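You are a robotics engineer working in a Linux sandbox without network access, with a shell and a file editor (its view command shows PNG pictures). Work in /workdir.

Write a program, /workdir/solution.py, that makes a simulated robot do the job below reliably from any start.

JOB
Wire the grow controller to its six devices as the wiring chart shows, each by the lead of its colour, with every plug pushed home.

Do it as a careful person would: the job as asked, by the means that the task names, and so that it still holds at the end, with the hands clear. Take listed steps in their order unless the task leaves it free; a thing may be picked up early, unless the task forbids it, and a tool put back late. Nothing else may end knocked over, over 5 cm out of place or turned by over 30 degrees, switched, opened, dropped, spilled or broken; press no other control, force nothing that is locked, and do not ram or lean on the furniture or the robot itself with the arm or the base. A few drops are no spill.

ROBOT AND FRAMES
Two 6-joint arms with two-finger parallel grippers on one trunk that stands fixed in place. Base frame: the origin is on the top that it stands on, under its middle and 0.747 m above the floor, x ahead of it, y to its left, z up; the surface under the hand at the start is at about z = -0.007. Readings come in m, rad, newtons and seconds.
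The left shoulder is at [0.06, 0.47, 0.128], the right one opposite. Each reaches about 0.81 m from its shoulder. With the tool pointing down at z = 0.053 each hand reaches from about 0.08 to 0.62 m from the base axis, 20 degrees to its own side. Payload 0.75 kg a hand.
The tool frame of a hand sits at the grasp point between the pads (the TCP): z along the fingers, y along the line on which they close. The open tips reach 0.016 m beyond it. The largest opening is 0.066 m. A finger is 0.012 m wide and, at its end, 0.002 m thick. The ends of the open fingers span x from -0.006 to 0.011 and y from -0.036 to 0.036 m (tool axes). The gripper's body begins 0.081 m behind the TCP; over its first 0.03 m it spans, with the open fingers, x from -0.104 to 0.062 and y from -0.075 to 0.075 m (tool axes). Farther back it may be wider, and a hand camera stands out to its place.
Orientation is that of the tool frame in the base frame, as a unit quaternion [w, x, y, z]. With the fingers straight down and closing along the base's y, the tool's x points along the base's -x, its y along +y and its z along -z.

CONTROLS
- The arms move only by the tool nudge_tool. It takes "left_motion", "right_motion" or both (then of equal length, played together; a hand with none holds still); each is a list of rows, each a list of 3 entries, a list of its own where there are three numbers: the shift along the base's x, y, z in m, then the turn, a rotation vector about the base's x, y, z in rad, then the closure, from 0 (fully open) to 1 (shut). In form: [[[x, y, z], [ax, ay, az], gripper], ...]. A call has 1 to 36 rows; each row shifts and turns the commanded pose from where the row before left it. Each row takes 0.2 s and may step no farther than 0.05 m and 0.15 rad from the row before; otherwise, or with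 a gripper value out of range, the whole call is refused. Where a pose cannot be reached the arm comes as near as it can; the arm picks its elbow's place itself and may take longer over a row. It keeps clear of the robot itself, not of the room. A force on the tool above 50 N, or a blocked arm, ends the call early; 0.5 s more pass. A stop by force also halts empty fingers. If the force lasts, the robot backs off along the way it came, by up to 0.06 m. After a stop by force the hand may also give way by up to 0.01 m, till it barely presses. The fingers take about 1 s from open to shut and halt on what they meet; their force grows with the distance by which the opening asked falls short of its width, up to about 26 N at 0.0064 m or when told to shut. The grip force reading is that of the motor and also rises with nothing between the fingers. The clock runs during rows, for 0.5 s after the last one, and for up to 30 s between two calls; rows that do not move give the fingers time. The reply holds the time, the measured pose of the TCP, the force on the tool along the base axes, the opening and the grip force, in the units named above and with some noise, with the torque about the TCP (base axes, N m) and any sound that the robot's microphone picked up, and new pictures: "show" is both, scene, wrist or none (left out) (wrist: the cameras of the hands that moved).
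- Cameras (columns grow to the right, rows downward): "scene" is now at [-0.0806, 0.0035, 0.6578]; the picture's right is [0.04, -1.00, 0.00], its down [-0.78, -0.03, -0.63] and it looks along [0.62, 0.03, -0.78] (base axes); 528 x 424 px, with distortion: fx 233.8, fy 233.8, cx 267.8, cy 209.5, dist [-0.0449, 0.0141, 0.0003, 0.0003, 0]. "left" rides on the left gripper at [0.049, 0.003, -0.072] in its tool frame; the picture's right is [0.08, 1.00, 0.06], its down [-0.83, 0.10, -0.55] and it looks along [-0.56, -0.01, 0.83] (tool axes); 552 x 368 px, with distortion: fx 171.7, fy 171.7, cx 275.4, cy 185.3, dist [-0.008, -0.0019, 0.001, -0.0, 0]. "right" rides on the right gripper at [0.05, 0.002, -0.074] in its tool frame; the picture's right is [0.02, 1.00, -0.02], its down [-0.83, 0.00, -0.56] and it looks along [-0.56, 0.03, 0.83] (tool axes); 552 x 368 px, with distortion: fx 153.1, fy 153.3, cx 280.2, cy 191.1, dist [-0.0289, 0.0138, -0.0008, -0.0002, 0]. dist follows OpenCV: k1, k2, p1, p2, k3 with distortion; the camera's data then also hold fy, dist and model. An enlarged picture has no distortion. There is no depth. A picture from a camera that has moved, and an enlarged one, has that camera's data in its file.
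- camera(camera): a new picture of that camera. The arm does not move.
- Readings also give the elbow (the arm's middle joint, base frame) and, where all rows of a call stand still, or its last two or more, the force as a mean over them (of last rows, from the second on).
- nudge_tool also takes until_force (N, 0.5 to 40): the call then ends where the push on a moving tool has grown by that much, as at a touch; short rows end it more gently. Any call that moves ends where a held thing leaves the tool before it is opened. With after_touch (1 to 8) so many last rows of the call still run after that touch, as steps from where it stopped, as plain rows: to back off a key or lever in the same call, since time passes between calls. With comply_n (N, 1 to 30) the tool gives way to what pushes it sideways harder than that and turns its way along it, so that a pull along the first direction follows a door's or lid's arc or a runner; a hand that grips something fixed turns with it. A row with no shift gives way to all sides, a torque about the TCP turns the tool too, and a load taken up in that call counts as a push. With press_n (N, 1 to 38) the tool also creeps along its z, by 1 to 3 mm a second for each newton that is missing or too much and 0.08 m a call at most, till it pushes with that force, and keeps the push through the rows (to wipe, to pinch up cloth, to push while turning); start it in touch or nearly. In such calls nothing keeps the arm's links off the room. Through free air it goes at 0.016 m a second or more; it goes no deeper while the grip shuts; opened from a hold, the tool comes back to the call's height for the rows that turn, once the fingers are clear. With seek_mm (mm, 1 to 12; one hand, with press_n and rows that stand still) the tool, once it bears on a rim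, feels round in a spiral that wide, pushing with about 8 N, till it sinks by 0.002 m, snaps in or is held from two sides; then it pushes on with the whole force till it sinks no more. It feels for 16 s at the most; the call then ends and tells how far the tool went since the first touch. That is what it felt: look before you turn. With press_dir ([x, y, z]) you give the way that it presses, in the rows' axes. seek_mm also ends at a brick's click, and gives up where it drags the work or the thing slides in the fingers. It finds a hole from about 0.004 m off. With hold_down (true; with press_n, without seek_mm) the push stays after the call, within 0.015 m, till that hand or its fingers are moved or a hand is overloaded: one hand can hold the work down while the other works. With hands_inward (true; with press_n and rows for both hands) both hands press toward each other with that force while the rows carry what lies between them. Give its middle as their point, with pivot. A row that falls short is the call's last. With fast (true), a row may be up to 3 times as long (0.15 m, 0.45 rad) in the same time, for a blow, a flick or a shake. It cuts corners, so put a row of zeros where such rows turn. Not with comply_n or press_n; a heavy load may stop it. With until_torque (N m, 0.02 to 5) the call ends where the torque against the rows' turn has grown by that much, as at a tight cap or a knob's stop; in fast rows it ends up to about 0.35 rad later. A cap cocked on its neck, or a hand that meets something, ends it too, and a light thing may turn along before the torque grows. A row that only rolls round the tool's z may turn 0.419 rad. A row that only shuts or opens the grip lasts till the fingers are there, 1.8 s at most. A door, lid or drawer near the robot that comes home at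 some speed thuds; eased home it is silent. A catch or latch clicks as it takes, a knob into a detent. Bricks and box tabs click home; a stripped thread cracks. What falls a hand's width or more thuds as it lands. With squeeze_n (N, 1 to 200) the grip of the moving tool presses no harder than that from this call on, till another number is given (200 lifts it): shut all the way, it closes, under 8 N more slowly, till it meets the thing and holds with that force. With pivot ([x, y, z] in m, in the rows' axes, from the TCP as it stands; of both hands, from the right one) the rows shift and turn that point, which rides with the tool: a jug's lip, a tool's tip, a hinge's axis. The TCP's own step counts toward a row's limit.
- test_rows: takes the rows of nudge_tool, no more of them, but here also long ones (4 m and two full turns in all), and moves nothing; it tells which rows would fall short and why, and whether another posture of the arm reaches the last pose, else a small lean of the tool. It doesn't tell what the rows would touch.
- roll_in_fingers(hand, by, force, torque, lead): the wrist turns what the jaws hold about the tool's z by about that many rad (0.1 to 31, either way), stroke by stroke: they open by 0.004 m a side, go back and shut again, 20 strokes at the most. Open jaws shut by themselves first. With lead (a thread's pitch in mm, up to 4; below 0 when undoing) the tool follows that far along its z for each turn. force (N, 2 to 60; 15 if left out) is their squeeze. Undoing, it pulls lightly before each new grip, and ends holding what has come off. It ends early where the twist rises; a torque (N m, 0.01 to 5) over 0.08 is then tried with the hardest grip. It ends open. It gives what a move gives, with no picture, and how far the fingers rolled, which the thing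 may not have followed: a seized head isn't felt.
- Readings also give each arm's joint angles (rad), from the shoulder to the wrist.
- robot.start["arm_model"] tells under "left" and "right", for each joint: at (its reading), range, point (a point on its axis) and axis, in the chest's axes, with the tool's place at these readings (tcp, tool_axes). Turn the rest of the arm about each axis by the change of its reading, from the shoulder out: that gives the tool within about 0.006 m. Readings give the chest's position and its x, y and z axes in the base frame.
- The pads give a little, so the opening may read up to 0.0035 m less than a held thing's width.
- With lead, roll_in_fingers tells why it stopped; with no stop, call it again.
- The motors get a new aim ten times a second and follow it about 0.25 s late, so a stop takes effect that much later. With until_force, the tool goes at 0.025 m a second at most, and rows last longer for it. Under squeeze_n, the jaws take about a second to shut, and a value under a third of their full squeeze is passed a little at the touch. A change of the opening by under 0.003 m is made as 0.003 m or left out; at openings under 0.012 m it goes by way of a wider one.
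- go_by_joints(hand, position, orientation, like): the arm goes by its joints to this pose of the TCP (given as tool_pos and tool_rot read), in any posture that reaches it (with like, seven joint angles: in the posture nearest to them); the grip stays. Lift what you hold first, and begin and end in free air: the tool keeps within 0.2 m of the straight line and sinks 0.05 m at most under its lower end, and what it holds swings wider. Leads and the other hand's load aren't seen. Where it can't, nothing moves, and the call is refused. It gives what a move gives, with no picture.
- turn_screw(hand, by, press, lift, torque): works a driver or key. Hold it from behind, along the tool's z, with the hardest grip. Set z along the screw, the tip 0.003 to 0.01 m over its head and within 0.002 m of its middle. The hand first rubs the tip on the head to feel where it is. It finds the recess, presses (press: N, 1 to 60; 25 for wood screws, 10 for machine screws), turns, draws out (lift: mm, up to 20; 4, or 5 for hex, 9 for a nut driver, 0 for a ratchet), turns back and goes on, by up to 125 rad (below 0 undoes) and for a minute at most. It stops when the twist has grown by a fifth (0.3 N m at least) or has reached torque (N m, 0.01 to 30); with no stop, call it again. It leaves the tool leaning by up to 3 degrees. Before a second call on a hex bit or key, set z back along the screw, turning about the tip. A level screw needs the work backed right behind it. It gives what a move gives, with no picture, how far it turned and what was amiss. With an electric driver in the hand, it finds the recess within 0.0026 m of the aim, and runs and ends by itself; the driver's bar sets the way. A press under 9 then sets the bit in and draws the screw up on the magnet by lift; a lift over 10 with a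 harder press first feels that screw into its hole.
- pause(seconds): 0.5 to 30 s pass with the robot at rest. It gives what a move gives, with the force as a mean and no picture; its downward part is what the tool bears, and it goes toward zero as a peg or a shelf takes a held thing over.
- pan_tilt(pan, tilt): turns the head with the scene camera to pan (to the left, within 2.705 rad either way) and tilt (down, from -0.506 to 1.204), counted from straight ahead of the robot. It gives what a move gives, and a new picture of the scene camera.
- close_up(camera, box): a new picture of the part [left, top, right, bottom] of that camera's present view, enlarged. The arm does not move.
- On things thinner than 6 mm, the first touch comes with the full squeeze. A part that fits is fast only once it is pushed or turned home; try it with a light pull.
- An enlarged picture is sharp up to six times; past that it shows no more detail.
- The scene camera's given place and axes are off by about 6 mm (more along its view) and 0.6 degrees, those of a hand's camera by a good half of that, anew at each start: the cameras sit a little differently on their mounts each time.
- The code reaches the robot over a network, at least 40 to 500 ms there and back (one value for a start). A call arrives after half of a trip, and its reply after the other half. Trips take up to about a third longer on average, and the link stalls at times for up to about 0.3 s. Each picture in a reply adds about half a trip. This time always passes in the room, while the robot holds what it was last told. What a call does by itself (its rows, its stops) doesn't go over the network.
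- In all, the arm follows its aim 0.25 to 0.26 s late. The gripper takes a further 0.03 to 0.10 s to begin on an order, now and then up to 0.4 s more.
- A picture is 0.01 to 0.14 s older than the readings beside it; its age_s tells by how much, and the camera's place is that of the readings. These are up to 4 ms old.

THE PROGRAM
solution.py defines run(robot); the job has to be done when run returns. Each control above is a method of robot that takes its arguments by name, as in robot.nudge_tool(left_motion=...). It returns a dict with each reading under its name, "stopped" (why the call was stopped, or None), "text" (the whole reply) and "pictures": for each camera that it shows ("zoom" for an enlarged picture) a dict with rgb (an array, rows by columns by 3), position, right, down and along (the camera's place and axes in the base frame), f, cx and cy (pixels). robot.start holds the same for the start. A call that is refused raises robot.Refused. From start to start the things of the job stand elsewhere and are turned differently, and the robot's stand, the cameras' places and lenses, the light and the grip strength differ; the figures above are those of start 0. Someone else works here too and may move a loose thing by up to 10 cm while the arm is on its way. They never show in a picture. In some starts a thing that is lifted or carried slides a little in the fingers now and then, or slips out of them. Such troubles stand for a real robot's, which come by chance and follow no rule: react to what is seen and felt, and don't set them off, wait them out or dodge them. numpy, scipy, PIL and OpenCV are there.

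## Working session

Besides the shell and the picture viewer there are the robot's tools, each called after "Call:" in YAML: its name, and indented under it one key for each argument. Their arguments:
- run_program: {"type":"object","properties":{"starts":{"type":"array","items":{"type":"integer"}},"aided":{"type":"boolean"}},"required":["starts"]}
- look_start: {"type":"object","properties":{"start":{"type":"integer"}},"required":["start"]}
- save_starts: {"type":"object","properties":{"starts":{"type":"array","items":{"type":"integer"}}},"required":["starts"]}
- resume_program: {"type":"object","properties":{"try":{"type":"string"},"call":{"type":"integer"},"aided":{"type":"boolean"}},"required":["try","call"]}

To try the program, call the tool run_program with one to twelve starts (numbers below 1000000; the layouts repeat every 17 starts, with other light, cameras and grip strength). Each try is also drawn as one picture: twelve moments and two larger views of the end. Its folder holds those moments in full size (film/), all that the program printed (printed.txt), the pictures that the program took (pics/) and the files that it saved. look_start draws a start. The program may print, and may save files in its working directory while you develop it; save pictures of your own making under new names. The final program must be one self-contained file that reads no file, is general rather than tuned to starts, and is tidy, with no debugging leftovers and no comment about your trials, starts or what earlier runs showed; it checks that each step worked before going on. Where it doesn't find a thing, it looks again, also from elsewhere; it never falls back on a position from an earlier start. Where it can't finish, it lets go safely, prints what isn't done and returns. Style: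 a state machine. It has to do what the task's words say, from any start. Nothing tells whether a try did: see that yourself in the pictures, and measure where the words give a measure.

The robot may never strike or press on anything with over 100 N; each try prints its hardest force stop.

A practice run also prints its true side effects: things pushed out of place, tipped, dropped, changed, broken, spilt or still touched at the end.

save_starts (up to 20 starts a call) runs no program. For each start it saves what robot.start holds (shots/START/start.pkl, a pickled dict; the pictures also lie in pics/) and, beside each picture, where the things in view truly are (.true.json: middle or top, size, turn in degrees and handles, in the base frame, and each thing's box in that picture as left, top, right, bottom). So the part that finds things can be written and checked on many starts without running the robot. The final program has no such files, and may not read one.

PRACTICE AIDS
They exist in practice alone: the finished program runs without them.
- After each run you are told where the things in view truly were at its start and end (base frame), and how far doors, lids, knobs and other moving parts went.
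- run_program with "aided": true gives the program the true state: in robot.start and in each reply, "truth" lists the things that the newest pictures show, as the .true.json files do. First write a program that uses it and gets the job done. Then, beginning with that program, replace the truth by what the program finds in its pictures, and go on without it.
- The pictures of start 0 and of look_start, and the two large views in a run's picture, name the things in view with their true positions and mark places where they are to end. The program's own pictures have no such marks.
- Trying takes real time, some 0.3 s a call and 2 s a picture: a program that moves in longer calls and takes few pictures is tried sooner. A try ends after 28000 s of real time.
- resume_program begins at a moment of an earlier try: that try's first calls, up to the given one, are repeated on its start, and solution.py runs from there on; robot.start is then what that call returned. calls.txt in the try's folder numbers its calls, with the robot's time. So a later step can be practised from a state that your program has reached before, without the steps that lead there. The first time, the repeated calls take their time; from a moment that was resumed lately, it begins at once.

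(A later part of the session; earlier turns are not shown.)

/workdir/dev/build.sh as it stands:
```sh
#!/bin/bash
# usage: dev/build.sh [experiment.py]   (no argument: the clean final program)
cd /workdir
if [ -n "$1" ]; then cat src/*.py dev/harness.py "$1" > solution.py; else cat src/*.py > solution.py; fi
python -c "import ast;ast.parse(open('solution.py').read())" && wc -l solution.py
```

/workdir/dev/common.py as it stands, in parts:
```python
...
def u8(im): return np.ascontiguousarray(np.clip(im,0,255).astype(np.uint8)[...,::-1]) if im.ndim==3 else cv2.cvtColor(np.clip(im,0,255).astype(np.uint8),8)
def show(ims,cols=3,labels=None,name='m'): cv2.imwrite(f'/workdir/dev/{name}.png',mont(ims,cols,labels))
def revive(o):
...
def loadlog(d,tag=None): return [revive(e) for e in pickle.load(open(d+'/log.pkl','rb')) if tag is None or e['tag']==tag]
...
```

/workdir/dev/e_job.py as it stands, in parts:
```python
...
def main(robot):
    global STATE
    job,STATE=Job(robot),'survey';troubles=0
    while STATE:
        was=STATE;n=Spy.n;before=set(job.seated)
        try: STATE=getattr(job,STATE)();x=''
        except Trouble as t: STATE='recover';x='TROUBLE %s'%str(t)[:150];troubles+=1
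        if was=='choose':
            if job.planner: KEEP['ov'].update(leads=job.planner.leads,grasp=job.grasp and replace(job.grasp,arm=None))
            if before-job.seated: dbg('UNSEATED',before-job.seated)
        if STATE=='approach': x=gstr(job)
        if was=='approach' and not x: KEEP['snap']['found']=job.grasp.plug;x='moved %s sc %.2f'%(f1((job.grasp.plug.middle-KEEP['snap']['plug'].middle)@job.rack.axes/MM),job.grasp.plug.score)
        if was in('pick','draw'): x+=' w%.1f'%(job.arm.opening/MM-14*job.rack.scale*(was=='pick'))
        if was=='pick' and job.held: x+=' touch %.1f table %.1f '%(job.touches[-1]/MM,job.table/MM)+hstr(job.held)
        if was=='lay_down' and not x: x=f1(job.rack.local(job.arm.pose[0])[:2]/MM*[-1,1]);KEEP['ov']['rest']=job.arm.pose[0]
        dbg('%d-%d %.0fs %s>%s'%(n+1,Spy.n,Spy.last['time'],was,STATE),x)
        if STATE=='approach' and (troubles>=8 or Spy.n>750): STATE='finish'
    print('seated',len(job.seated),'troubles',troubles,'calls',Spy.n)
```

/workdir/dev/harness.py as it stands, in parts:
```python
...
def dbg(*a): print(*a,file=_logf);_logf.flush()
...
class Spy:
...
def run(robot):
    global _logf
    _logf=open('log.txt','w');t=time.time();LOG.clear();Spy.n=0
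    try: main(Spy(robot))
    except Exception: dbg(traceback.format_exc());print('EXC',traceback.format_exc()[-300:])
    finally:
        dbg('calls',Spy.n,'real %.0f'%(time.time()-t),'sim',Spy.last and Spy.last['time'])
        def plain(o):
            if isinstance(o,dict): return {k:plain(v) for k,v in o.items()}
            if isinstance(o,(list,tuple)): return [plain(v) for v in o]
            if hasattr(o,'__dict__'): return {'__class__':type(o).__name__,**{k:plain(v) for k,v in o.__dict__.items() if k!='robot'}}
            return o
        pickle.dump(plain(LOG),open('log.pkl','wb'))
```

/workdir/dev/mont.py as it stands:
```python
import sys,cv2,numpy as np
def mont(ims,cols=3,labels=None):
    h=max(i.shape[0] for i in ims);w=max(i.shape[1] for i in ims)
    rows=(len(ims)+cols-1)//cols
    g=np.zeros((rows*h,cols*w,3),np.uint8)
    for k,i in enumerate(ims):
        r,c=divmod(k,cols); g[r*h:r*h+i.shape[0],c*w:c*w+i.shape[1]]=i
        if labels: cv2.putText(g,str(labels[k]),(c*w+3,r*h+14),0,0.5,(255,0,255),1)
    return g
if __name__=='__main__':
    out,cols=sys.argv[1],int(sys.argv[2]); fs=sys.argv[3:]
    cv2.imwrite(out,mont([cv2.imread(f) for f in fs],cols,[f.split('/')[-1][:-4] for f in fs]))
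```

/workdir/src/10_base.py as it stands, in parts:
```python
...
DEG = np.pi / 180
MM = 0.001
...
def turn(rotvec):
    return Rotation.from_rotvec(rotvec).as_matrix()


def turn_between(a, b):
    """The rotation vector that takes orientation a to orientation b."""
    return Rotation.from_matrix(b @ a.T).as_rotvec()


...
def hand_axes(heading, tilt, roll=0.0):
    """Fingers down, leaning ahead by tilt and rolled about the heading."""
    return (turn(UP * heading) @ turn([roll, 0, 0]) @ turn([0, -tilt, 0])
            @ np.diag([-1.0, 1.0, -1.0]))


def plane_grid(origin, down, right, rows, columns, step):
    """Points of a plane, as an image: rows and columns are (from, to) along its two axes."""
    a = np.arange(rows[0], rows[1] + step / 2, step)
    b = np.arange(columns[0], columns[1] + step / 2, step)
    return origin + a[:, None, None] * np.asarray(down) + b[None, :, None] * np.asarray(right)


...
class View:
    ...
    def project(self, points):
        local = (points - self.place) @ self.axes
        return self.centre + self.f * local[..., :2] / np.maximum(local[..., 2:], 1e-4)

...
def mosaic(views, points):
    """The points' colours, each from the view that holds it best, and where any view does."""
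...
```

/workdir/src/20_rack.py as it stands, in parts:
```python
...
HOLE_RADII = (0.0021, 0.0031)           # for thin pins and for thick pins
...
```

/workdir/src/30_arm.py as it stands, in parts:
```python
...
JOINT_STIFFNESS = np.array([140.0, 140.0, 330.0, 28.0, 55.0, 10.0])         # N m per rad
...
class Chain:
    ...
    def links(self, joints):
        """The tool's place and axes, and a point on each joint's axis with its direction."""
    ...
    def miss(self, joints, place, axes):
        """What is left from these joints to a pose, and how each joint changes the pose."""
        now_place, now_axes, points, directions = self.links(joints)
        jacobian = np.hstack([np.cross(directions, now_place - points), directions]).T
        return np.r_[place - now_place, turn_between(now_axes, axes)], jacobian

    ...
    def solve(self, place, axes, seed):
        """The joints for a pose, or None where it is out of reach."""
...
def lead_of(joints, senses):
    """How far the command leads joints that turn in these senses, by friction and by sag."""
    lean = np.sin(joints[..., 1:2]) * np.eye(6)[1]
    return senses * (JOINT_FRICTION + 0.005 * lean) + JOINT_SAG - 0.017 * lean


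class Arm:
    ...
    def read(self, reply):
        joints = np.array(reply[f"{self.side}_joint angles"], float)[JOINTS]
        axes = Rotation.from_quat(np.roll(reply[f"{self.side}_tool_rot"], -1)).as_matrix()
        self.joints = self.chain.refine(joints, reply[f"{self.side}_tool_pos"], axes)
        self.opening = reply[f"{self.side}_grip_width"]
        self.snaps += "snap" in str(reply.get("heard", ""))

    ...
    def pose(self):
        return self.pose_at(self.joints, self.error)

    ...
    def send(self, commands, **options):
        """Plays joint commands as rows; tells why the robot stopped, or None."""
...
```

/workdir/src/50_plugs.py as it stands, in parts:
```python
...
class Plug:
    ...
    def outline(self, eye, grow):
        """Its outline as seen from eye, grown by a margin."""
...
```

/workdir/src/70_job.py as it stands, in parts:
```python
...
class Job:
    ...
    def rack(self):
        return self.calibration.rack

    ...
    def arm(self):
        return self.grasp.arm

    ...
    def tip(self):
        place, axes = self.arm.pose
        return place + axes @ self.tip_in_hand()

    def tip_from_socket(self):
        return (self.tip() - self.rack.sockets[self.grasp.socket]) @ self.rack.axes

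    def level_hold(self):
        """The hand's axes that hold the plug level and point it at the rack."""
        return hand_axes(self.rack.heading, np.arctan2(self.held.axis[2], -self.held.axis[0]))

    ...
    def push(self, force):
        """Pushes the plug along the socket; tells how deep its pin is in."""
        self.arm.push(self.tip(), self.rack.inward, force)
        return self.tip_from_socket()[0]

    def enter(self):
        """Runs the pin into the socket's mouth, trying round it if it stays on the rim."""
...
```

View /workdir/dev/m.png

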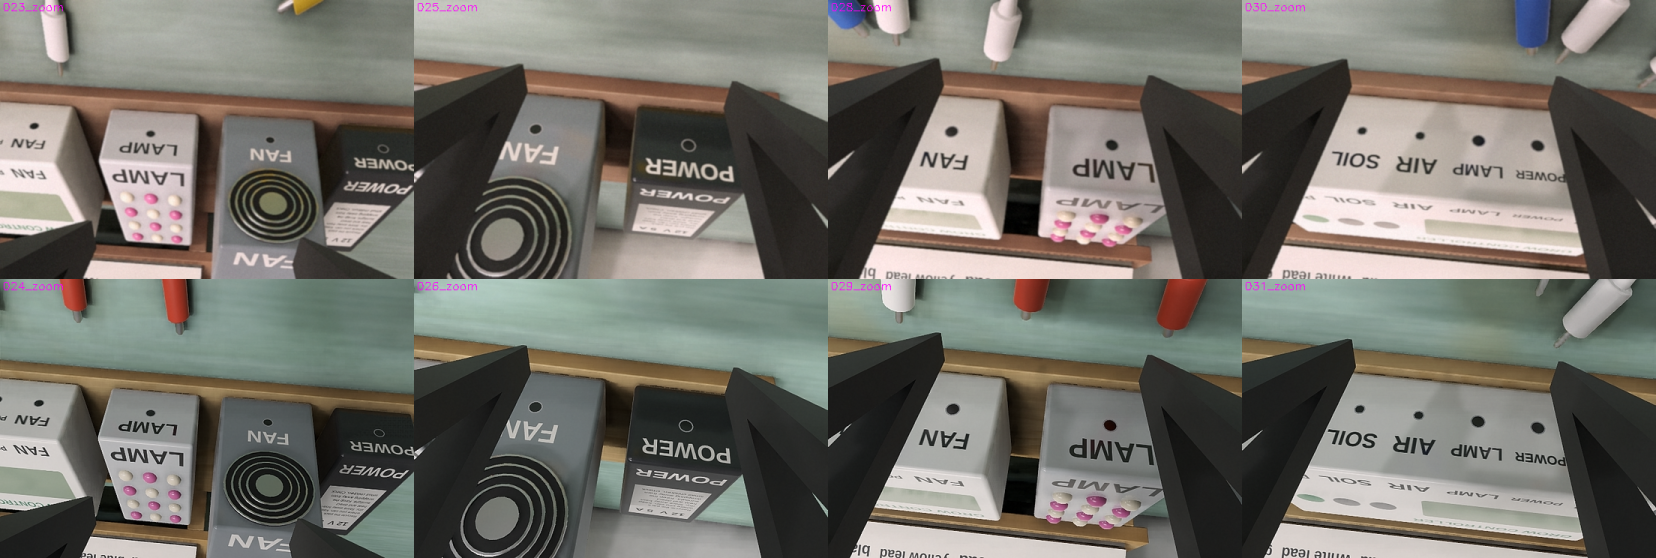

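```bash
cd /workdir && python - <<'EOF'
s=open('dev/e_job.py').read()
s=s.replace("        if STATE=='approach' and (troubles>=8 or Spy.n>750): STATE='finish'\n","        steps+=1\n        if STATE in('approach','choose') and (troubles>=10 or Spy.n>850): STATE='finish'\n        if steps>500 or troubles>20: break\n").replace("troubles=0","troubles=steps=0")
open('dev/e_job.py','w').write(s)
s=open('dev/harness.py').read()
s=s.replace("    try: main(Spy(robot))","    try:\n        import signal\n        def late(*a): raise TimeoutError('watchdog')\n        signal.signal(signal.SIGALRM,late);signal.alarm(3000)\n    except Exception as e: dbg('no watchdog',e)\n    try: main(Spy(robot))")
open('dev/harness.py','w').write(s)
EOF
cat > dev/ins.py <<'EOF'
import sys,re
# ins.py RUN_START:from-to ...  condensed insertion log
for a in sys.argv[1:]:
    r,rg=a.split(':');lo,hi=map(int,rg.split('-'));buf=[];print('==',a)
    for l in open('/workdir/runs/%s/log.txt'%r.replace('_','_start')):
        m=re.match(r'(\d+)-(\d+) \d+s (.*)',l)
        if not m: buf.append(l.strip());continue
        if lo<=int(m[2]) and int(m[1])<=hi:
            o=''
            for b in buf:
                if b.startswith('push'): x=re.match(r'push (\S+) tip (\(.*\)) F (\d+)',b);o+=' %sN%s%s'%x.groups()+'SNAP'*b.endswith('snap')
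                elif b.startswith('to (3'): o+=' >'+b.split('tip ')[1]
                elif b.startswith('to'): o=re.sub(r'\n  \([^>]*$','',o)+'\n  '+b.split('tip ')[1]
                elif 'STOP' in b: o+=' STOP'
                elif 'heard' not in b: o+='\n '+b
            if o: print(o.lstrip('\n'))
            if m[3].startswith('pick'): print(m[3])
        buf=[]
EOF
python dev/ins.py 019_35:285-312 019_35:330-355 019_38:90-136 019_44:215-241
```

```text
== 019_35:285-312
pick>carry  w-1.4 touch 1.2 table 1.0 held mid (2.0 0.0 11.9) tilt 30.2 yaw -0.0 sc 0.90
 held mid (1.3 -0.2 13.4) tilt 29.7 yaw -0.1 sc 0.60 w 12.2 tip (-32.8 2.3 32.1)
 held mid (1.1 -0.3 13.8) tilt 29.0 yaw -0.0 sc 0.65 w 12.2 tip (-14.3 -1.5 -0.8)
  (-3.9 0.1 -0.3) >(2.9 -0.4 -0.1) 2N(4.3 -0.7 0.5)12
 6N(4.7 -0.9 0.5)16 8N(4.8 -0.9 0.4)20 10N(5.4 -0.6 0.2)20 12N(9.1 -1.2 0.1)17 14N(12.1 -1.1 0.3)25 16N(12.4 -1.0 0.3)31 18N(12.4 -0.9 0.2)39 20N(12.5 -0.9 0.3)38 22N(13.1 -0.9 0.2)41 24N(13.2 -0.9 0.2)45 26N(14.2 -0.7 0.3)44 28N(15.8 -0.2 0.4)45 STOP 30N(16.4 0.3 0.6)1 32N(24.1 0.6 2.2)39
== 019_35:330-355
pick>carry  w-1.8 touch 0.6 table 1.0 held mid (5.0 0.0 9.5) tilt 30.2 yaw 0.0 sc 0.68
 held mid (4.1 0.1 9.5) tilt 34.7 yaw -0.1 sc 0.43 w 11.8 tip (-32.6 -1.8 26.4)
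 held mid (3.5 0.3 9.4) tilt 37.1 yaw -0.6 sc 0.42 w 11.8 tip (-17.0 5.0 2.9)
  (-3.4 0.1 -0.6) >(0.5 -0.1 -0.5) 2N(1.2 -0.2 -0.7)10 4N(2.7 -0.2 -1.1)13 6N(3.1 -0.3 -1.2)23 8N(4.4 -0.3 -0.9)16
 6N(4.4 -0.2 -1.0)14 8N(4.6 -0.2 -1.0)20 10N(5.4 -0.3 -1.0)16 12N(5.5 -0.3 -1.1)23 14N(5.7 -0.3 -1.1)22 16N(5.8 -0.4 -1.0)30 18N(5.7 -0.5 -1.2)29 20N(5.9 -0.6 -1.2)31 22N(6.0 -0.7 -0.7)35 24N(6.4 -0.6 -0.3)39 26N(6.7 -0.6 0.1)40 28N(10.5 -0.7 2.5)36SNAP 30N(10.8 -0.6 3.0)43 0N(10.0 0.9 3.6)11
== 019_38:90-136
pick>carry  w-1.5 touch -5.2 table -5.2 held mid (9.8 -0.0 12.2) tilt 20.9 yaw 0.0 sc 0.85
 held mid (9.3 -0.3 11.1) tilt 18.4 yaw 0.6 sc 0.71 w 11.5 tip (-32.8 -2.3 35.3)
 held mid (9.5 -0.2 10.7) tilt 18.3 yaw 0.6 sc 0.71 w 11.5 tip (-16.0 1.1 -3.3)
  (-3.4 1.5 -0.3) >(1.9 0.9 0.2) 2N(2.6 1.0 0.7)9 4N(2.7 1.1 0.8)17 6N(2.8 1.1 0.8)18 8N(3.0 1.2 0.5)23 0N(2.9 1.0 0.6)7
  (-3.8 -0.2 -0.2) >(1.9 -0.3 -0.7) 2N(1.9 -0.3 -0.7)12 4N(2.6 0.4 -0.0)11 6N(2.9 0.5 -0.0)15 8N(2.9 0.6 -0.0)18 0N(3.1 0.1 0.0)9
  (-5.7 -0.1 1.2) >(2.3 -0.3 1.1) 2N(2.4 0.0 0.9)14 4N(2.8 0.0 0.5)19 6N(2.9 0.1 0.5)15 8N(4.1 0.8 -0.5)22
 6N(5.7 0.9 -1.0)20 8N(6.4 1.1 -1.1)22 10N(8.1 1.1 -0.9)24 12N(8.8 1.2 -1.1)31 14N(9.0 1.4 -1.2)38 16N(9.1 1.5 -1.2)44 STOP 18N(8.9 0.5 -1.5)4 STOP 20N(8.8 0.5 -1.5)3 STOP 22N(8.9 0.6 -1.5)3 STOP 24N(9.0 0.6 -1.6)4 STOP 26N(9.0 0.7 -1.4)3 STOP 28N(8.9 0.6 -1.4)2 STOP 30N(9.0 0.6 -1.5)1 STOP 32N(8.9 0.6 -1.4)3
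== 019_44:215-241
pick>carry  w-1.3 touch -6.1 table -6.3 held mid (-1.0 0.0 12.6) tilt 20.6 yaw -0.0 sc 0.87
 held mid (-1.7 -0.2 12.3) tilt 16.3 yaw 0.7 sc 0.71 w 12.0 tip (-34.4 1.6 38.9)
 held mid (-2.2 -0.3 13.4) tilt 13.0 yaw 1.1 sc 0.69 w 12.0 tip (-14.1 -1.9 -2.9)
  (-3.6 0.4 -0.2) >(2.6 0.3 -0.1) 2N(3.3 0.7 0.1)12 4N(3.8 0.8 0.1)12 6N(5.1 0.8 0.4)15
 6N(5.4 0.9 0.5)18 8N(6.6 0.9 0.5)14 10N(8.1 1.0 0.9)24 12N(7.9 1.1 0.8)26 14N(8.1 1.2 0.9)29 16N(8.5 1.4 1.0)30 18N(9.2 1.6 1.1)35 20N(11.7 2.2 1.9)35 22N(16.9 2.6 3.9)34 24N(22.4 3.1 5.7)37 STOP 26N(22.6 3.1 5.7)6 STOP 28N(23.3 2.9 5.7)7 STOP 30N(23.8 2.5 5.8)7 STOP 32N(24.3 1.5 5.9)8
```

```bash
cd /workdir && grep -h STOP runs/019_start35/log.txt | cut -c1-150 | tail -5; python dev/ins.py 019_35:416-443 019_37:342-367 019_40:550-574 019_36:113-135; cd dev; python - <<'EOF'
from common import *
ims=[]
for r,c,ss in(('35',318,(11,6,0)),('35',451,(10,11,9,5)),('40',581,(10,11,9))):
    e=min(loadlog('/workdir/runs/019_start'+r,'overview'),key=lambda e:abs(e['call']-c));k=e['rack']
    for s in ss:
        g=plane_grid(k.sockets[s],-k.inward,-k.left,(-.015,.05),(-.016,.016),.2*MM);im=u8(mosaic(e['views'],g)[0]);im[75,:30]=(255,0,255);ims.append(im)
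show(ims,10)
EOF
```

```text
  [313] STOP stopped in row 9 (right hand): the held thing left the tool; the commanded pose is now the measured one
  [442] STOP stopped in row 3 (right hand): the force on the tool passed its limit at 55 N (the readings are from after the stop); the commanded pose 
  [443] STOP stopped in row 6 (right hand): the force on the tool passed its limit at 58 N (the readings are from after the stop); the commanded pose 
  [444] STOP stopped in row 7 (right hand): the force on the tool passed its limit at 50 N (the readings are from after the stop); the commanded pose 
  [445] STOP stopped in row 4 (right hand): the force on the tool passed its limit at 50 N (the readings are from after the stop); the commanded pose 
== 019_35:416-443
 held mid (3.6 -0.2 11.2) tilt 20.4 yaw 0.3 sc 0.50 w 12.2 tip (-33.4 2.1 40.7)
 held mid (3.9 -0.2 12.0) tilt 23.6 yaw 0.4 sc 0.43 w 12.2 tip (-15.7 -1.2 -4.2)
  (-4.1 -0.1 0.3) >(2.9 0.0 -0.5) 2N(3.5 0.5 -0.6)11 4N(3.6 0.4 -0.8)19 6N(3.6 0.5 -0.8)20 8N(3.7 0.6 -0.7)20 0N(3.5 0.8 -0.5)2
  (-3.1 0.5 -0.1) >(2.1 -0.8 -1.2) 2N(3.3 -1.2 -1.6)13 4N(4.0 -0.2 -2.3)16
 6N(5.5 -0.0 -3.2)15 8N(8.4 -0.0 -3.2)14 10N(10.6 -0.0 -3.1)18 12N(11.0 -0.2 -3.5)29 14N(11.1 -0.0 -3.4)30 16N(11.2 -0.0 -3.5)35 18N(11.3 0.1 -3.3)36 20N(12.1 0.3 -2.8)37 22N(12.4 0.3 -2.8)42 24N(14.0 0.4 -2.7)39 26N(17.6 1.0 -1.6)43 28N(21.5 1.4 -0.0)44 STOP 30N(21.1 2.0 -0.0)4 STOP 32N(21.2 1.9 0.1)3
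== 019_37:342-367
 held mid (11.6 -1.1 7.5) tilt 23.4 yaw 3.0 sc 0.40 w 12.6 tip (-37.1 1.7 30.3)
 held mid (12.2 -0.8 6.9) tilt 25.5 yaw 4.7 sc 0.52 w 12.6 tip (-15.6 1.1 -0.7)
  (-4.1 -0.5 -0.4) >(0.1 0.4 -0.2) 2N(0.5 0.5 -0.6)13 4N(2.1 0.3 -0.9)10 6N(3.7 0.2 -0.9)16 8N(6.1 0.9 -0.7)15
 6N(6.2 0.9 -0.7)20 8N(6.3 1.0 -0.7)19 10N(6.5 1.2 -0.7)25 12N(6.7 1.2 -0.5)25 14N(6.8 1.3 -0.4)35 16N(6.8 1.4 -0.3)32 18N(6.8 1.6 -0.3)32 20N(7.0 1.6 -0.1)33 22N(7.0 1.8 0.1)38 24N(7.2 2.1 0.2)37 26N(7.4 2.3 0.7)44 28N(7.4 2.5 1.0)46 STOP 30N(7.4 2.8 1.6)3 STOP 32N(7.2 2.8 2.0)3
== 019_40:550-574
 held mid (1.7 -0.2 12.2) tilt 34.3 yaw -0.1 sc 0.44 w 12.2 tip (-32.4 3.1 30.3)
 held mid (2.0 -0.1 11.5) tilt 34.6 yaw 0.1 sc 0.49 w 12.2 tip (-16.1 0.5 0.2)
  (-3.8 -0.0 1.0) >(2.8 -0.6 -1.2) 2N(3.1 -0.3 -1.1)5 4N(3.2 -0.0 -1.0)9 6N(4.9 0.4 -0.1)5
 6N(5.7 0.5 0.0)11 8N(6.1 0.5 0.1)12 10N(7.3 0.6 0.6)13 12N(10.0 0.8 0.9)18 14N(10.1 0.9 0.9)26 16N(10.4 1.0 1.0)26 18N(10.5 1.0 1.0)29 20N(10.7 0.9 1.1)32 22N(10.8 0.9 1.2)33 24N(11.0 1.1 1.4)37 26N(11.1 1.1 1.5)35 28N(12.9 1.2 2.4)39 30N(20.8 1.8 7.4)35 32N(21.1 2.0 7.5)47
== 019_36:113-135
 held mid (1.5 -0.3 11.7) tilt 21.2 yaw 0.1 sc 0.73 w 12.6 tip (-35.1 0.9 30.6)
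 held mid (1.5 -0.3 11.6) tilt 21.1 yaw 0.2 sc 0.73 w 12.6 tip (-14.9 1.1 0.1)
  (-3.6 0.2 -0.5) >(2.6 -0.4 -0.2) 2N(3.9 -0.6 -0.6)10 4N(6.5 -0.6 -0.7)22
 6N(9.5 -0.6 -0.8)25 8N(11.3 -0.7 -0.8)31 10N(11.8 -0.8 -0.9)33 12N(12.9 -0.5 -0.5)26 14N(13.0 -0.5 -0.6)22 16N(13.1 -0.5 -0.6)32 18N(13.2 -0.5 -0.5)36 20N(13.3 -0.3 -0.5)39 22N(13.4 0.1 -0.1)34 24N(15.5 0.1 1.1)50SNAP 26N(15.6 0.3 1.7)44 0N(15.2 0.5 2.2)1
```

View /workdir/dev/m.png

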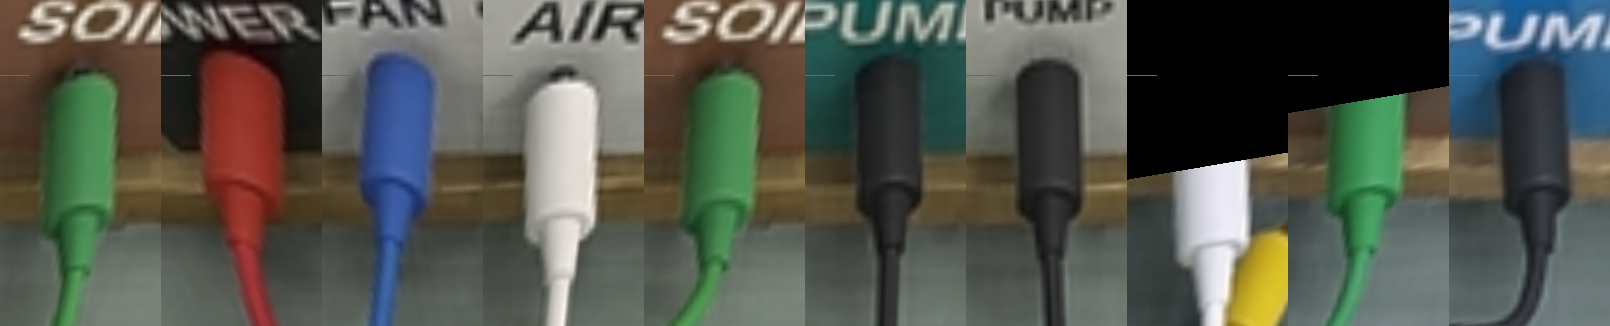

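```bash
cd /workdir/dev && cat > held_data.py <<'EOF'
from common import *
# collects (snaps, pushes) per insertion of some runs into /tmp/held_RUN.pkl
for run in sys.argv[1:]:
    out=[]
    for d in sorted(glob.glob('/workdir/runs/%s_start*/log.pkl'%run)):
        cur=None
        for e in pickle.load(open(d,'rb')):
            if e['tag']=='snap' and e['name'].startswith('approach'): cur=dict(run=d.split('/')[3][9:],snaps=[],pushes=[])
            elif e['tag']=='snap' and e.get('fit'):
                if not cur['snaps']: out.append(cur)
                cur['snaps'].append(e)
            elif e['tag']=='push': cur['pushes'].append(e)
    pickle.dump(out,open('/tmp/held_%s.pkl'%run,'wb'));print(run,len(out))
EOF
python held_data.py 019; python - <<'EOF'
from common import *
last=None
for c in revive(pickle.load(open('/tmp/held_019.pkl','rb'))):
    P=c['pushes'];e=c['snaps'][-1]
    if not P: continue
    tries=sum(p['force']==2 for p in P);sn=next((p for p in P if p['snaps']),None);t=(sn or P[-1])['tip']/MM
    pin=(14 if e['socket'] in(3,4,10,11) else 9)*e['rack'].scale;tl=lambda h:np.arctan2(h.axis[2],-h.axis[0])/DEG
    if c['run']!=last: print('\n'+c['run'],end=': ');last=c['run']
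    print('%s%d x%d %s %+.0f/%+.0f'%(e['arm'].side[0].upper(),e['socket'],tries,'%dN(%.1f %.1f %.1f)'%(sn['force'],t[0]-pin,t[1],t[2]) if sn else 'FAIL',tl(e['fit'])-tl(c['snaps'][0]['held']),e['fit'].axis[1]/DEG),end='; ')
EOF
```

```text
019 72

35: L1 x1 10N(1.0 -0.3 -0.6) -2/-1; L6 x2 12N(0.9 0.1 0.1) -3/-1; L7 x1 10N(0.8 -0.1 -0.6) -2/-1; L0 x1 14N(1.5 -0.4 -0.7) +5/-1; R4 x1 10N(1.1 -0.8 -0.6) +1/+0; R11 x1 FAIL -1/-0; R5 x1 28N(1.8 -0.7 2.5) +7/-1; R9 x3 10N(1.6 -0.3 0.5) -0/-0; R10 x2 FAIL +3/+0; 
36: R4 x1 24N(1.5 0.1 1.1) +0/+0; R11 x1 16N(0.2 0.1 -0.6) +1/+0; R5 x1 10N(2.3 -0.6 -0.9) -1/-0; R9 x1 18N(0.2 -0.5 -1.5) -6/-0; 
37: L6 x1 12N(-0.2 -0.8 -0.9) -1/+0; L1 x1 14N(1.1 -1.0 -0.8) -2/-0; R10 x8 FAIL +1/-1; R2 x1 12N(0.2 0.2 -0.7) -1/+0; L8 x2 10N(-0.5 -0.2 -1.1) +0/+1; R10 x1 14N(1.9 -0.2 0.2) -1/-1; R3 x1 FAIL +5/+5; R3 x1 14N(0.0 -0.3 -0.5) +1/-1; L7 x1 16N(1.2 -1.3 0.3) +9/-0; 
38: L6 x3 FAIL -3/+1; L7 x1 12N(0.9 0.5 -0.9) -1/+0; L0 x1 12N(2.2 0.7 -1.9) -1/+2; R5 x8 FAIL -1/-0; 
40: L2 x2 12N(1.3 -0.1 -0.8) -1/+0; L6 x1 14N(0.7 -0.7 -0.0) -2/-0; L1 x5 FAIL +1/+0; L1 x1 12N(1.0 -0.4 -0.7) +1/-0; L7 x1 10N(1.1 -0.4 -0.8) -1/-0; L0 x1 12N(0.8 -0.7 -1.1) +1/-1; R11 x1 18N(1.3 1.4 0.3) -4/+0; R4 x6 12N(-0.3 0.5 0.1) -4/+0; R5 x1 10N(1.4 0.3 -1.1) -2/+0; R9 x1 12N(0.2 0.4 -0.1) -3/-1; R10 x1 FAIL +5/+0; 
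41: L2 x1 8N(0.1 -0.1 -0.6) +0/+0; L8 x1 14N(0.9 -0.1 -0.7) +3/+0; R11 x1 14N(1.8 0.3 0.8) +5/-0; R4 x1 12N(1.5 0.4 -0.1) -0/+0; L6 x1 12N(0.4 -0.3 0.4) -1/+0; L1 x1 10N(-0.3 -0.2 0.0) +1/-0; R10 x1 12N(1.2 0.3 -1.5) -2/-0; R3 x1 12N(-1.0 0.5 0.2) +0/+1; R5 x1 12N(2.6 0.3 -0.6) -3/-0; R9 x1 12N(3.5 0.1 -1.8) -3/-1; 
42: L7 x1 12N(1.8 -0.3 -0.6) -3/-0; L0 x1 14N(2.2 -0.2 -0.7) +3/+0; R10 x1 14N(-0.1 0.8 0.3) -3/+0; L3 x1 10N(0.2 -0.3 1.0) +1/+0; L1 x1 10N(0.6 -0.1 -0.4) -1/-0; L6 x8 FAIL +1/+0; L2 x1 10N(-0.3 -0.1 -0.6) +1/+0; 
43: L6 x1 14N(2.1 -0.4 -0.7) -3/+1; L1 x1 12N(1.5 -0.6 -0.7) -1/-1; R10 x1 14N(-1.4 0.1 1.5) -0/-1; R3 x1 12N(0.4 0.3 0.2) +5/+0; L7 x1 14N(2.9 -0.6 -1.3) -4/-0; L0 x1 14N(0.1 -0.7 -0.8) +1/-1; L2 x1 12N(1.3 -0.5 -0.6) -1/-0; L8 x1 12N(0.4 -0.2 -1.2) -0/+1; R4 x1 12N(2.1 0.4 -0.9) -2/-0; R11 x1 16N(1.5 0.1 -0.1) -1/-1; R5 x1 12N(3.5 0.4 -1.8) -2/+0; R9 x1 12N(3.1 0.3 -0.8) -2/-0; 
44: R5 x1 10N(1.5 -0.2 -0.3) -2/+0; R9 x5 24N(-0.0 -0.2 0.2) +1/-0; R11 x1 FAIL -8/+1; R11 x1 16N(-1.4 0.9 0.2) +2/+0; 
45: R11 x1 14N(-0.0 0.5 -0.2) -0/-0; 
```

```bash
cd /workdir/dev && cat > t_held.py <<'EOF'
from common import *
# t_held.py RUN "expr on run,socket,tries,force"   in-hand views (last snap) of insertions
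ims=[];lab=[]
for c in revive(pickle.load(open('/tmp/held_%s.pkl'%sys.argv[1],'rb'))):
    P=c['pushes'];e=c['snaps'][-1];run=int(c['run']);socket=e['socket'];tries=sum(p['force']==2 for p in P);force=next((p['force'] for p in P if p['snaps']),99)
    if not P or not eval(sys.argv[2]): continue
    v=e['view'];im=u8(v.rgb);place,axes=e['arm'].pose;h=e['fit'];p=replace(h,middle=place+axes@h.middle,axis=axes@h.axis)
    x0=max(int(v.project(p.middle)[0])-105,0)
    for x in [*v.project(p.outline(v.place,0))[0],v.project(e['rack'].sockets[socket])]: cv2.circle(im,tuple(int(k*16) for k in x),22,(255,0,255),-1,cv2.LINE_AA,4)
    ims.append(np.ascontiguousarray(im[:,x0:x0+210][::-1,::-1]));lab.append('%d@%d x%d %dN'%(run,e['call'],tries,force))
show(ims,8,lab)
EOF
python t_held.py 019 "tries>2 or force>20"; cd ..; python dev/ins.py 019_37:150-215 019_38:240-308 019_42:275-343 | sed -E 's/ [246]N\([^)]*\)[0-9]+//g; s/ 0N.*//'
```

```text
== 019_37:150-215
 held mid (2.5 -0.0 9.7) tilt 0.6 yaw -1.0 sc 0.50 w 12.0 tip (-34.2 3.4 34.3)
 held mid (2.5 -0.2 9.5) tilt 0.2 yaw -0.9 sc 0.57 w 12.0 tip (-17.3 -3.5 -2.4)
  (-3.4 -0.6 -0.2) >(-3.1 0.3 -0.5) 8N(-2.8 -0.1 -0.5)24
  (-4.2 0.0 -0.6) >(-3.7 0.9 -0.8) 8N(-4.0 0.2 -1.0)31
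  (-2.7 -1.3 1.8) >(-3.6 0.2 0.9) 8N(-3.7 -0.0 0.8)32
  (-3.9 -0.5 -1.2) >(-3.3 0.8 -1.7) 8N(-3.8 0.3 -2.0)26
  (-4.4 1.9 -0.1) >(-3.4 2.1 0.0) 8N(-3.3 1.4 0.1)27
  (-3.3 -1.9 -0.3) >(-3.1 -0.7 -0.6) 8N(-3.0 -1.4 -1.1)28
  (-4.1 0.3 3.3) >(-3.1 -0.6 2.8) 8N(-3.4 -0.9 2.9)27
  (-3.0 -0.4 -2.2) >(-3.0 1.2 -4.0) 8N(-2.9 1.0 -4.1)34
== 019_38:240-308
 held mid (2.6 0.1 13.0) tilt 19.3 yaw -0.0 sc 0.56 w 11.5 tip (-33.0 -0.9 25.5)
 held mid (2.3 0.2 14.2) tilt 18.9 yaw -0.0 sc 0.58 w 11.5 tip (-12.7 -0.2 -0.1)
  (-2.3 -0.1 -0.7) >(1.7 2.8 0.3) 8N(2.0 2.8 0.4)18
  (-3.2 1.8 -0.7) >(1.9 -0.2 -0.4) 8N(2.4 0.5 0.5)14
  (-4.6 -0.2 1.4) >(1.8 2.0 3.0) 8N(2.0 2.5 3.6)19
  (-4.8 0.1 -1.9) >(2.3 0.2 0.0) 8N(2.2 0.4 0.7)23
  (-2.7 0.2 0.5) >(1.9 2.4 1.3) 8N(2.2 2.3 1.3)15
  (-4.1 -0.4 0.3) >(1.9 -1.1 1.2) 8N(2.0 -1.0 1.6)23
  (-3.4 0.6 2.4) >(2.1 -0.1 2.9) 8N(2.2 1.7 3.6)14
  (-3.5 -0.9 -3.2) >(2.3 -0.0 -2.3) 8N(3.8 0.4 -1.2)17
== 019_42:275-343
pick>carry  w-1.4 touch -5.8 table -6.3 held mid (9.0 0.0 8.3) tilt 30.5 yaw 0.0 sc 0.81
 held mid (0.7 -0.1 9.6) tilt 33.0 yaw 0.8 sc 0.50 w 12.6 tip (-27.0 0.6 32.4)
 held mid (-0.8 0.1 11.4) tilt 31.1 yaw 0.4 sc 0.53 w 12.6 tip (-15.1 0.7 -4.0)
  (-4.2 -0.1 0.3) >(-2.5 -0.2 -4.5) 8N(-0.5 0.3 -3.4)22
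  (-4.0 0.3 -0.2) >(-1.6 0.2 -2.5) 8N(0.2 -0.0 -2.1)26
  (-3.4 0.3 1.4) >(-0.4 0.1 0.7) 8N(-0.1 -0.1 0.8)22
  (-4.6 -0.1 -1.3) >(-3.0 0.5 -5.9) 8N(-3.0 0.4 -5.9)20
  (-4.1 1.3 0.1) >(-0.9 0.9 -3.1) 8N(0.4 0.1 -3.1)21
  (-3.3 -1.9 -0.2) >(-1.1 -0.4 -1.8) 8N(0.8 -0.0 -1.6)23
  (-4.2 -0.0 3.0) >(-0.2 0.2 0.5) 8N(1.1 0.1 0.6)26
  (-4.1 -0.1 -2.5) >(-2.5 0.6 -7.2) 8N(-2.4 0.5 -7.6)27
```

View /workdir/dev/m.png

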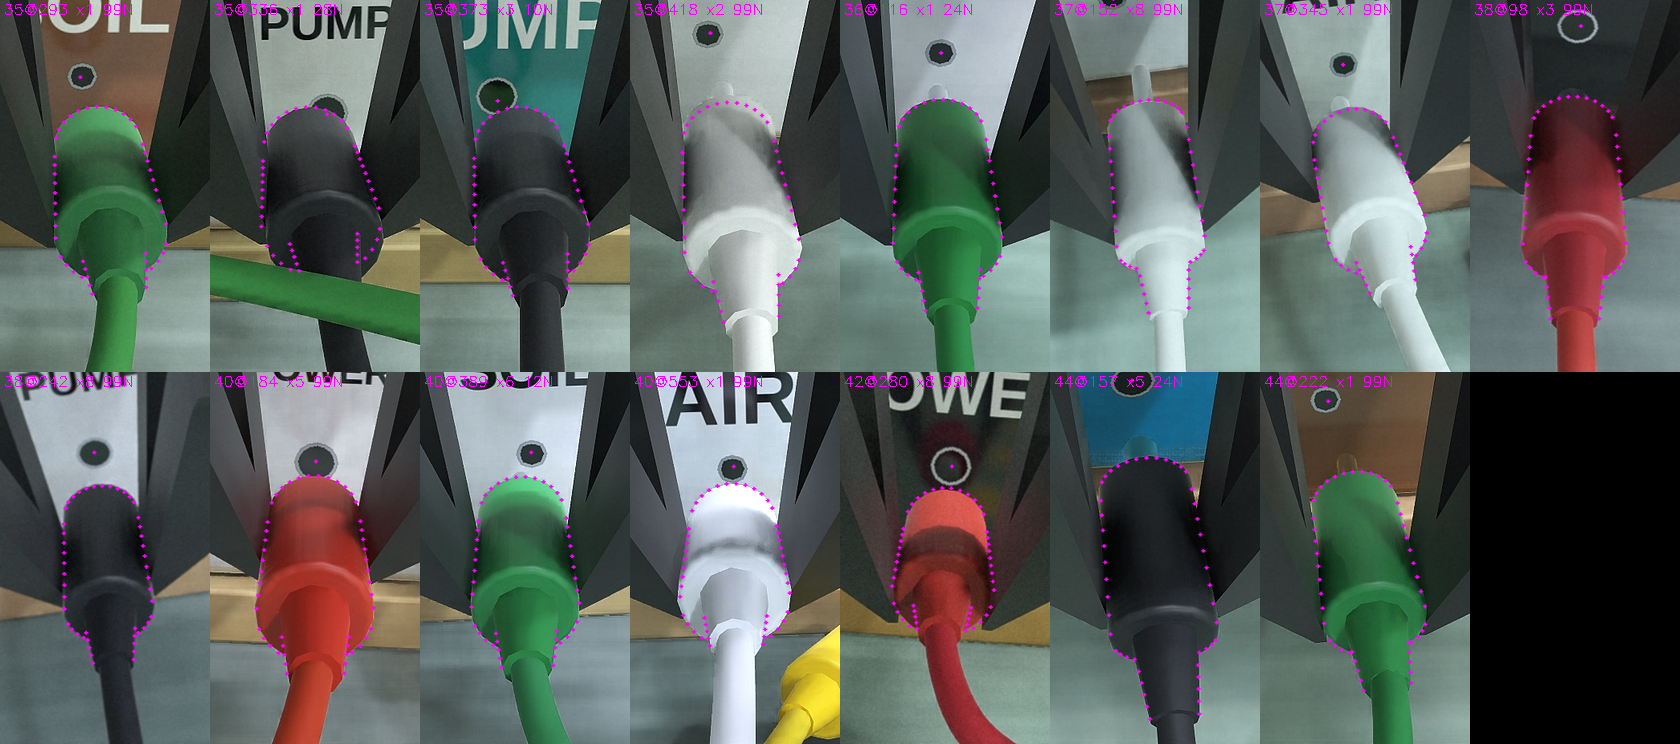

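```bash
cd /workdir && sed -n '115,117p' runs/019_start36/calls.txt && cd dev && python - <<'EOF'
import pickle
want={('36',116),('38',98),('44',222),('35',293),('44',157),('40',184),('37',345)}
out=[]
for c in pickle.load(open('/tmp/held_019.pkl','rb')):
    e=c['snaps'][-1]
    if (c['run'],e['call']) in want: out.append({k:e[k] for k in('arm','rack','fit','socket','call')})
pickle.dump(out,open('/workdir/dev/jams.pkl','wb'));print(len(out))
import base64,zlib
open('/workdir/dev/jams_data.py','w').write('JAMS=%r\n'%base64.b64encode(zlib.compress(pickle.dumps(out))))
EOF
cat > e_jam0.py <<'EOF'
import base64,zlib,types
VERBOSE=False
def f1(v): return '('+' '.join('%.1f'%x for x in np.ravel(v))+')'
def revive(o):
    if isinstance(o,dict):
        if '__class__' in o:
            x=object.__new__(globals()[o['__class__']]);x.__dict__.update({k:revive(v) for k,v in o.items() if k!='__class__'});return x
        return {k:revive(v) for k,v in o.items()}
    if isinstance(o,list): return [revive(v) for v in o]
    return o
def setup(robot):
    E=revive(pickle.loads(zlib.decompress(base64.b64decode(JAMS))))
    e=min(E,key=lambda e:np.linalg.norm(e['arm'].chain.links(e['arm'].joints)[0]-robot.start[e['arm'].side+'_tool_pos']))
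    j=object.__new__(Job);arm=e['arm'];arm.robot=robot;j.robot=robot;j.held=e['fit']
    j.calibration=types.SimpleNamespace(rack=e['rack'],radii=[HOLE_RADII[s not in(3,4,10,11)] for s in range(12)])
    j.grasp=types.SimpleNamespace(arm=arm,socket=e['socket'],lead=types.SimpleNamespace(colour=j.held.colour));return j
def state(j):
    a=turn_between(j.level_hold(),j.arm.pose[1])@j.rack.axes/DEG
    return f1(j.tip_from_socket()/MM)+'p%.1f y%.1f F%.0f'%(a[1],a[2],np.linalg.norm(Spy.last[j.arm.side+'_wrist_force']))+' SNAP'*j.arm.snaps+' STOP'*bool(Spy.last['stopped'])
def lean_push(arm,point,direction,force,twists):
    """twists: rows of (shift of point, turn about point) from the present pose"""
    place,axes=arm.chain.links(arm.joints+arm.error[:6])[:2];J=arm.chain.miss(arm.joints+arm.error[:6],place,axes)[1];lever=point-arm.pose[0]
    torques=force*J.T@np.r_[direction,np.cross(lever,direction)]
    tw=np.array(twists,float);tw[:,:3]-=np.cross(tw[:,3:],lever);path=arm.joints+np.linalg.solve(J,tw.T).T
    rates=np.linalg.solve(J,np.r_[direction,0,0,0])
    senses=np.clip(np.diff(path,axis=0,prepend=[arm.joints])/0.001+1.0*rates,-1,1)
    return arm.send(path+lead_of(path,senses)+torques/JOINT_STIFFNESS)
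EOF
cat > e_jam1.py <<'EOF'
def main(robot):
    j=setup(robot);j.enter();R=j.rack.axes
    for f in(6,8,10,12,14,16):
        j.push(f)
        if j.arm.snaps: break
    print(f,state(j))
    for p,y in((0,2),(0,-2),(0,0),(3,0),(-3,0),(6,0),(-6,0),(0,4),(0,-4),(10,0),(-10,0)):
        if j.arm.snaps: break
        w=turn_between(j.arm.pose[1],turn(R@[0,p*DEG,y*DEG])@j.level_hold());n=2+int(np.linalg.norm(w)/(1.5*DEG))
        lean_push(j.arm,j.tip()-j.rack.inward*j.tip_from_socket()[0]/2,j.rack.inward,16,np.linspace(0,np.r_[0,0,0,w],n+1)[1:]);print(p,y,state(j))
EOF
cat jams_data.py e_jam0.py e_jam1.py > /tmp/e.py; cd ..; dev/build.sh /tmp/e.py
```

```text
115 179.4 s nudge_tool
116 179.5 s close_up
117 182.3 s nudge_tool
7
1677 solution.py
```

Call:
resume_program:
  try: "019_start36"
  call: 116

```text
start 36: the program ran to its end; ended at 195 s after 12 calls; force stops 3, the hardest at 73 N; side effects: gc green lead a is still touched; picture: runs/020_start36/film.png
truly, at the start (base frame, m): red lead middle [0.19, 0.185, -0.002]; red plug middle [0.293, 0.164, 0.002], turned -125.0 degrees; red plug middle [0.271, 0.148, 0.002], turned -89.0 degrees; blue lead middle [0.215, 0.029, -0.002]; blue plug middle [0.322, 0.005, 0.002], turned -113.0 degrees; blue plug middle [0.279, -0.042, 0.002], turned -120.0 degrees; yellow lead middle [0.166, 0.283, -0.002]; yellow plug middle [0.27, 0.336, 0.002], turned -70.0 degrees; yellow plug middle [0.253, 0.258, 0.002], turned -73.0 degrees; black lead middle [0.136, -0.188, -0.002]; black plug middle [0.236, -0.179, 0.002], turned -97.0 degrees; black plug middle [0.229, -0.226, 0.002], turned -98.0 degrees; white lead middle [0.212, 0.085, -0.001]; white plug middle [0.324, 0.119, 0.002],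 turned -59.0 degrees; white plug middle [0.281, 0.107, 0.002], turned -74.0 degrees; green lead middle [0.196, -0.156, -0.001]
truly, at the end (base frame, m): red lead middle [0.19, 0.185, -0.002]; red plug middle [0.293, 0.164, 0.002], turned -125.0 degrees; red plug middle [0.271, 0.148, 0.002], turned -89.0 degrees; blue lead middle [0.198, 0.027, -0.002]; blue plug middle [0.303, 0.062, 0.002], turned -85.0 degrees; blue plug middle [0.282, -0.044, 0.002], turned -121.0 degrees; yellow lead middle [0.166, 0.285, -0.002]; yellow plug middle [0.269, 0.336, 0.002], turned -71.0 degrees; yellow plug middle [0.254, 0.261, 0.002], turned -74.0 degrees; black lead middle [0.148, -0.141, -0.002]; black plug middle [0.239, -0.142, 0.002], turned -131.0 degrees; black plug middle [0.229, -0.224, 0.002], turned -119.0 degrees; white lead middle [0.212, 0.089, -0.001]; white plug middle [0.321, 0.117, 0.002], turned -66.0 degrees; white plug middle [0.285, 0.115, 0.002], turned -75.0 degrees; green lead middle [0.243, -0.072, 0.01]
16 (13.6 -0.6 -0.7)p-1.1 y1.8 F24
0 2 (13.7 -0.6 -0.7)p-1.1 y2.0 F30
0 -2 (15.1 -0.8 -0.4)p-1.3 y-0.5 F41 SNAP
```

Call:
resume_program:
  try: "019_start44"
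  call: 222

```text
start 44: the program ran to its end; ended at 410 s after 9 calls; force stops 3, the hardest at 59 N; side effects: gc green lead a is still touched; picture: runs/021_start44/film.png
truly, at the start (base frame, m): red lead middle [0.164, 0.091, -0.004]; red plug middle [0.25, 0.13, 0.0], turned -90.0 degrees; red plug middle [0.27, 0.052, 0.0], turned -101.0 degrees; blue lead middle [0.12, -0.086, -0.004]; blue plug middle [0.215, -0.054, 0.0], turned -85.0 degrees; blue plug middle [0.22, -0.102, 0.0], turned -85.0 degrees; yellow lead middle [0.227, 0.202, -0.004]; yellow plug middle [0.31, 0.263, 0.0], turned -68.0 degrees; yellow plug middle [0.332, 0.186, 0.0], turned -86.0 degrees; black lead middle [0.143, -0.258, -0.003]; black plug middle [0.215, -0.307, 0.0], turned -133.0 degrees; black plug middle [0.206, -0.342, 0.0], turned -145.0 degrees; white lead middle [0.177, -0.004, -0.004]; white plug middle [0.279, -0.002, 0.0], turned -100.0 degrees; white plug middle [0.269, -0.035, 0.0], turned -94.0 degrees; green lead middle [0.123, -0.165, -0.004]
truly, at the end (base frame, m): red lead middle [0.164, 0.091, -0.004]; red plug middle [0.25, 0.13, 0.0], turned -90.0 degrees; red plug middle [0.27, 0.052, 0.0], turned -101.0 degrees; blue lead middle [0.121, -0.086, -0.004]; blue plug middle [0.216, -0.054, 0.0], turned -85.0 degrees; blue plug middle [0.22, -0.102, 0.0], turned -85.0 degrees; yellow lead middle [0.227, 0.202, -0.004]; yellow plug middle [0.31, 0.263, 0.0], turned -68.0 degrees; yellow plug middle [0.332, 0.186, 0.0], turned -86.0 degrees; black lead middle [0.209, -0.208, 0.022]; black plug middle [0.296, -0.135, 0.03], turned -100.0 degrees; black plug middle [0.277, -0.216, 0.03], turned -101.0 degrees; white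 lead middle [0.177, -0.002, -0.004]; white plug middle [0.279, -0.002, 0.0], turned -100.0 degrees; white plug middle [0.27, -0.034, 0.0], turned -97.0 degrees; green lead middle [0.18, -0.3, 0.023]
14 (14.1 1.4 0.1)p-1.8 y1.9 F27 SNAP
```

```bash
cd /workdir/dev && python - <<'EOF'
from common import *
rows=[]
for c in revive(pickle.load(open('/tmp/held_019.pkl','rb'))):
    P=c['pushes'];e=c['snaps'][-1]
    if not P or max(p['force'] for p in P)<10 and not P[-1]['snaps']: continue
    h=e['fit'];k=max(i for i,p in enumerate(P) if p['force']==2);sn=next((p['force'] for p in P if p['snaps']),99);R=P[0]['rack']
    def ang(p): a=(p['pose'][1]@h.axis)@R.axes;b=turn_between(hand_axes(R.heading,np.arctan2(h.axis[2],-h.axis[0])),p['pose'][1])@R.axes;return [a[2]/DEG,a[1]/DEG,b[2]/DEG,b[0]/DEG]
    p10=next(p for p in P[k:] if p['force']>=10)
    rows.append([int(c['run']),e['arm'].sign,e['socket'],sn,*ang(P[k]),*ang(p10)])
r=np.array(rows);np.set_printoptions(precision=1)
print('cols: pitch(up) plugyaw handyaw roll at 2N | at 10N')
for sg in(1,-1):
    m=(r[:,1]==sg)&(r[:,3]<=14);print(sg,m.sum(),r[m,4:].mean(0),r[m,4:].std(0))
print(r[r[:,3]>14])
EOF
```

```text
cols: pitch(up) plugyaw handyaw roll at 2N | at 10N
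1 29 [-0.2 -0.2 -0.2  0.   0.7 -1.6 -1.5  0.9] [0.2 0.7 0.3 0.2 0.7 1.1 0.8 0.9]
-1 23 [-0.   0.   0.1 -0.   1.3  1.5  1.6 -0.8] [0.2 0.5 0.3 0.2 0.6 0.9 0.8 0.5]
[[35.  -1.  11.  99.  -0.4 -0.1 -0.   0.1 -0.4  0.8  0.9 -0.6]
 [35.  -1.   5.  28.  -0.4 -0.6  0.   0.1  0.6 -0.3  0.2 -0.2]
 [35.  -1.  10.  99.  -0.5  0.3 -0.1 -0.4  0.2  2.9  2.5 -1.4]
 [36.  -1.   4.  24.  -0.2  0.1 -0.1 -0.3  0.9  1.2  1.  -1.3]
 [36.  -1.  11.  16.   0.   0.5  0.5  0.1  1.3  1.9  1.9  0.4]
 [36.  -1.   9.  18.  -0.1 -0.2  0.1  0.5  1.  -0.6 -0.3  0.7]
 [37.  -1.   3.  99.  -0.2  5.2  0.4 -0.2  1.1  6.4  1.6 -0.8]
 [37.   1.   7.  16.  -0.1 -0.3  0.1 -0.2 -0.  -1.3 -0.9  0.5]
 [38.   1.   6.  99.  -0.1  0.4 -0.2 -0.1  0.9 -1.3 -1.9  0.6]
 [40.   1.   1.  99.  -0.6  0.4  0.1 -0.1  0.1 -1.6 -1.9  1.1]
 [40.  -1.  11.  18.  -0.1  0.7  0.5 -0.3  1.   1.9  1.7 -1.3]
 [40.  -1.  10.  99.   0.2  0.4  0.3 -0.4  0.9  1.1  1.  -0.7]
 [43.  -1.  11.  16.  -0.3 -0.8  0.2  0.1  0.1  1.   2.1 -0.7]
 [44.  -1.   9.  24.   0.1  0.1  0.1 -0.3  1.4  0.7  0.7 -2.2]
 [44.  -1.  11.  99.  -0.1  1.5  0.4 -0.1  0.7  3.3  2.2 -0.5]
 [44.  -1.  11.  16.  -0.4  0.1 -0.   0.4  0.8  1.7  1.6 -0.8]]
```

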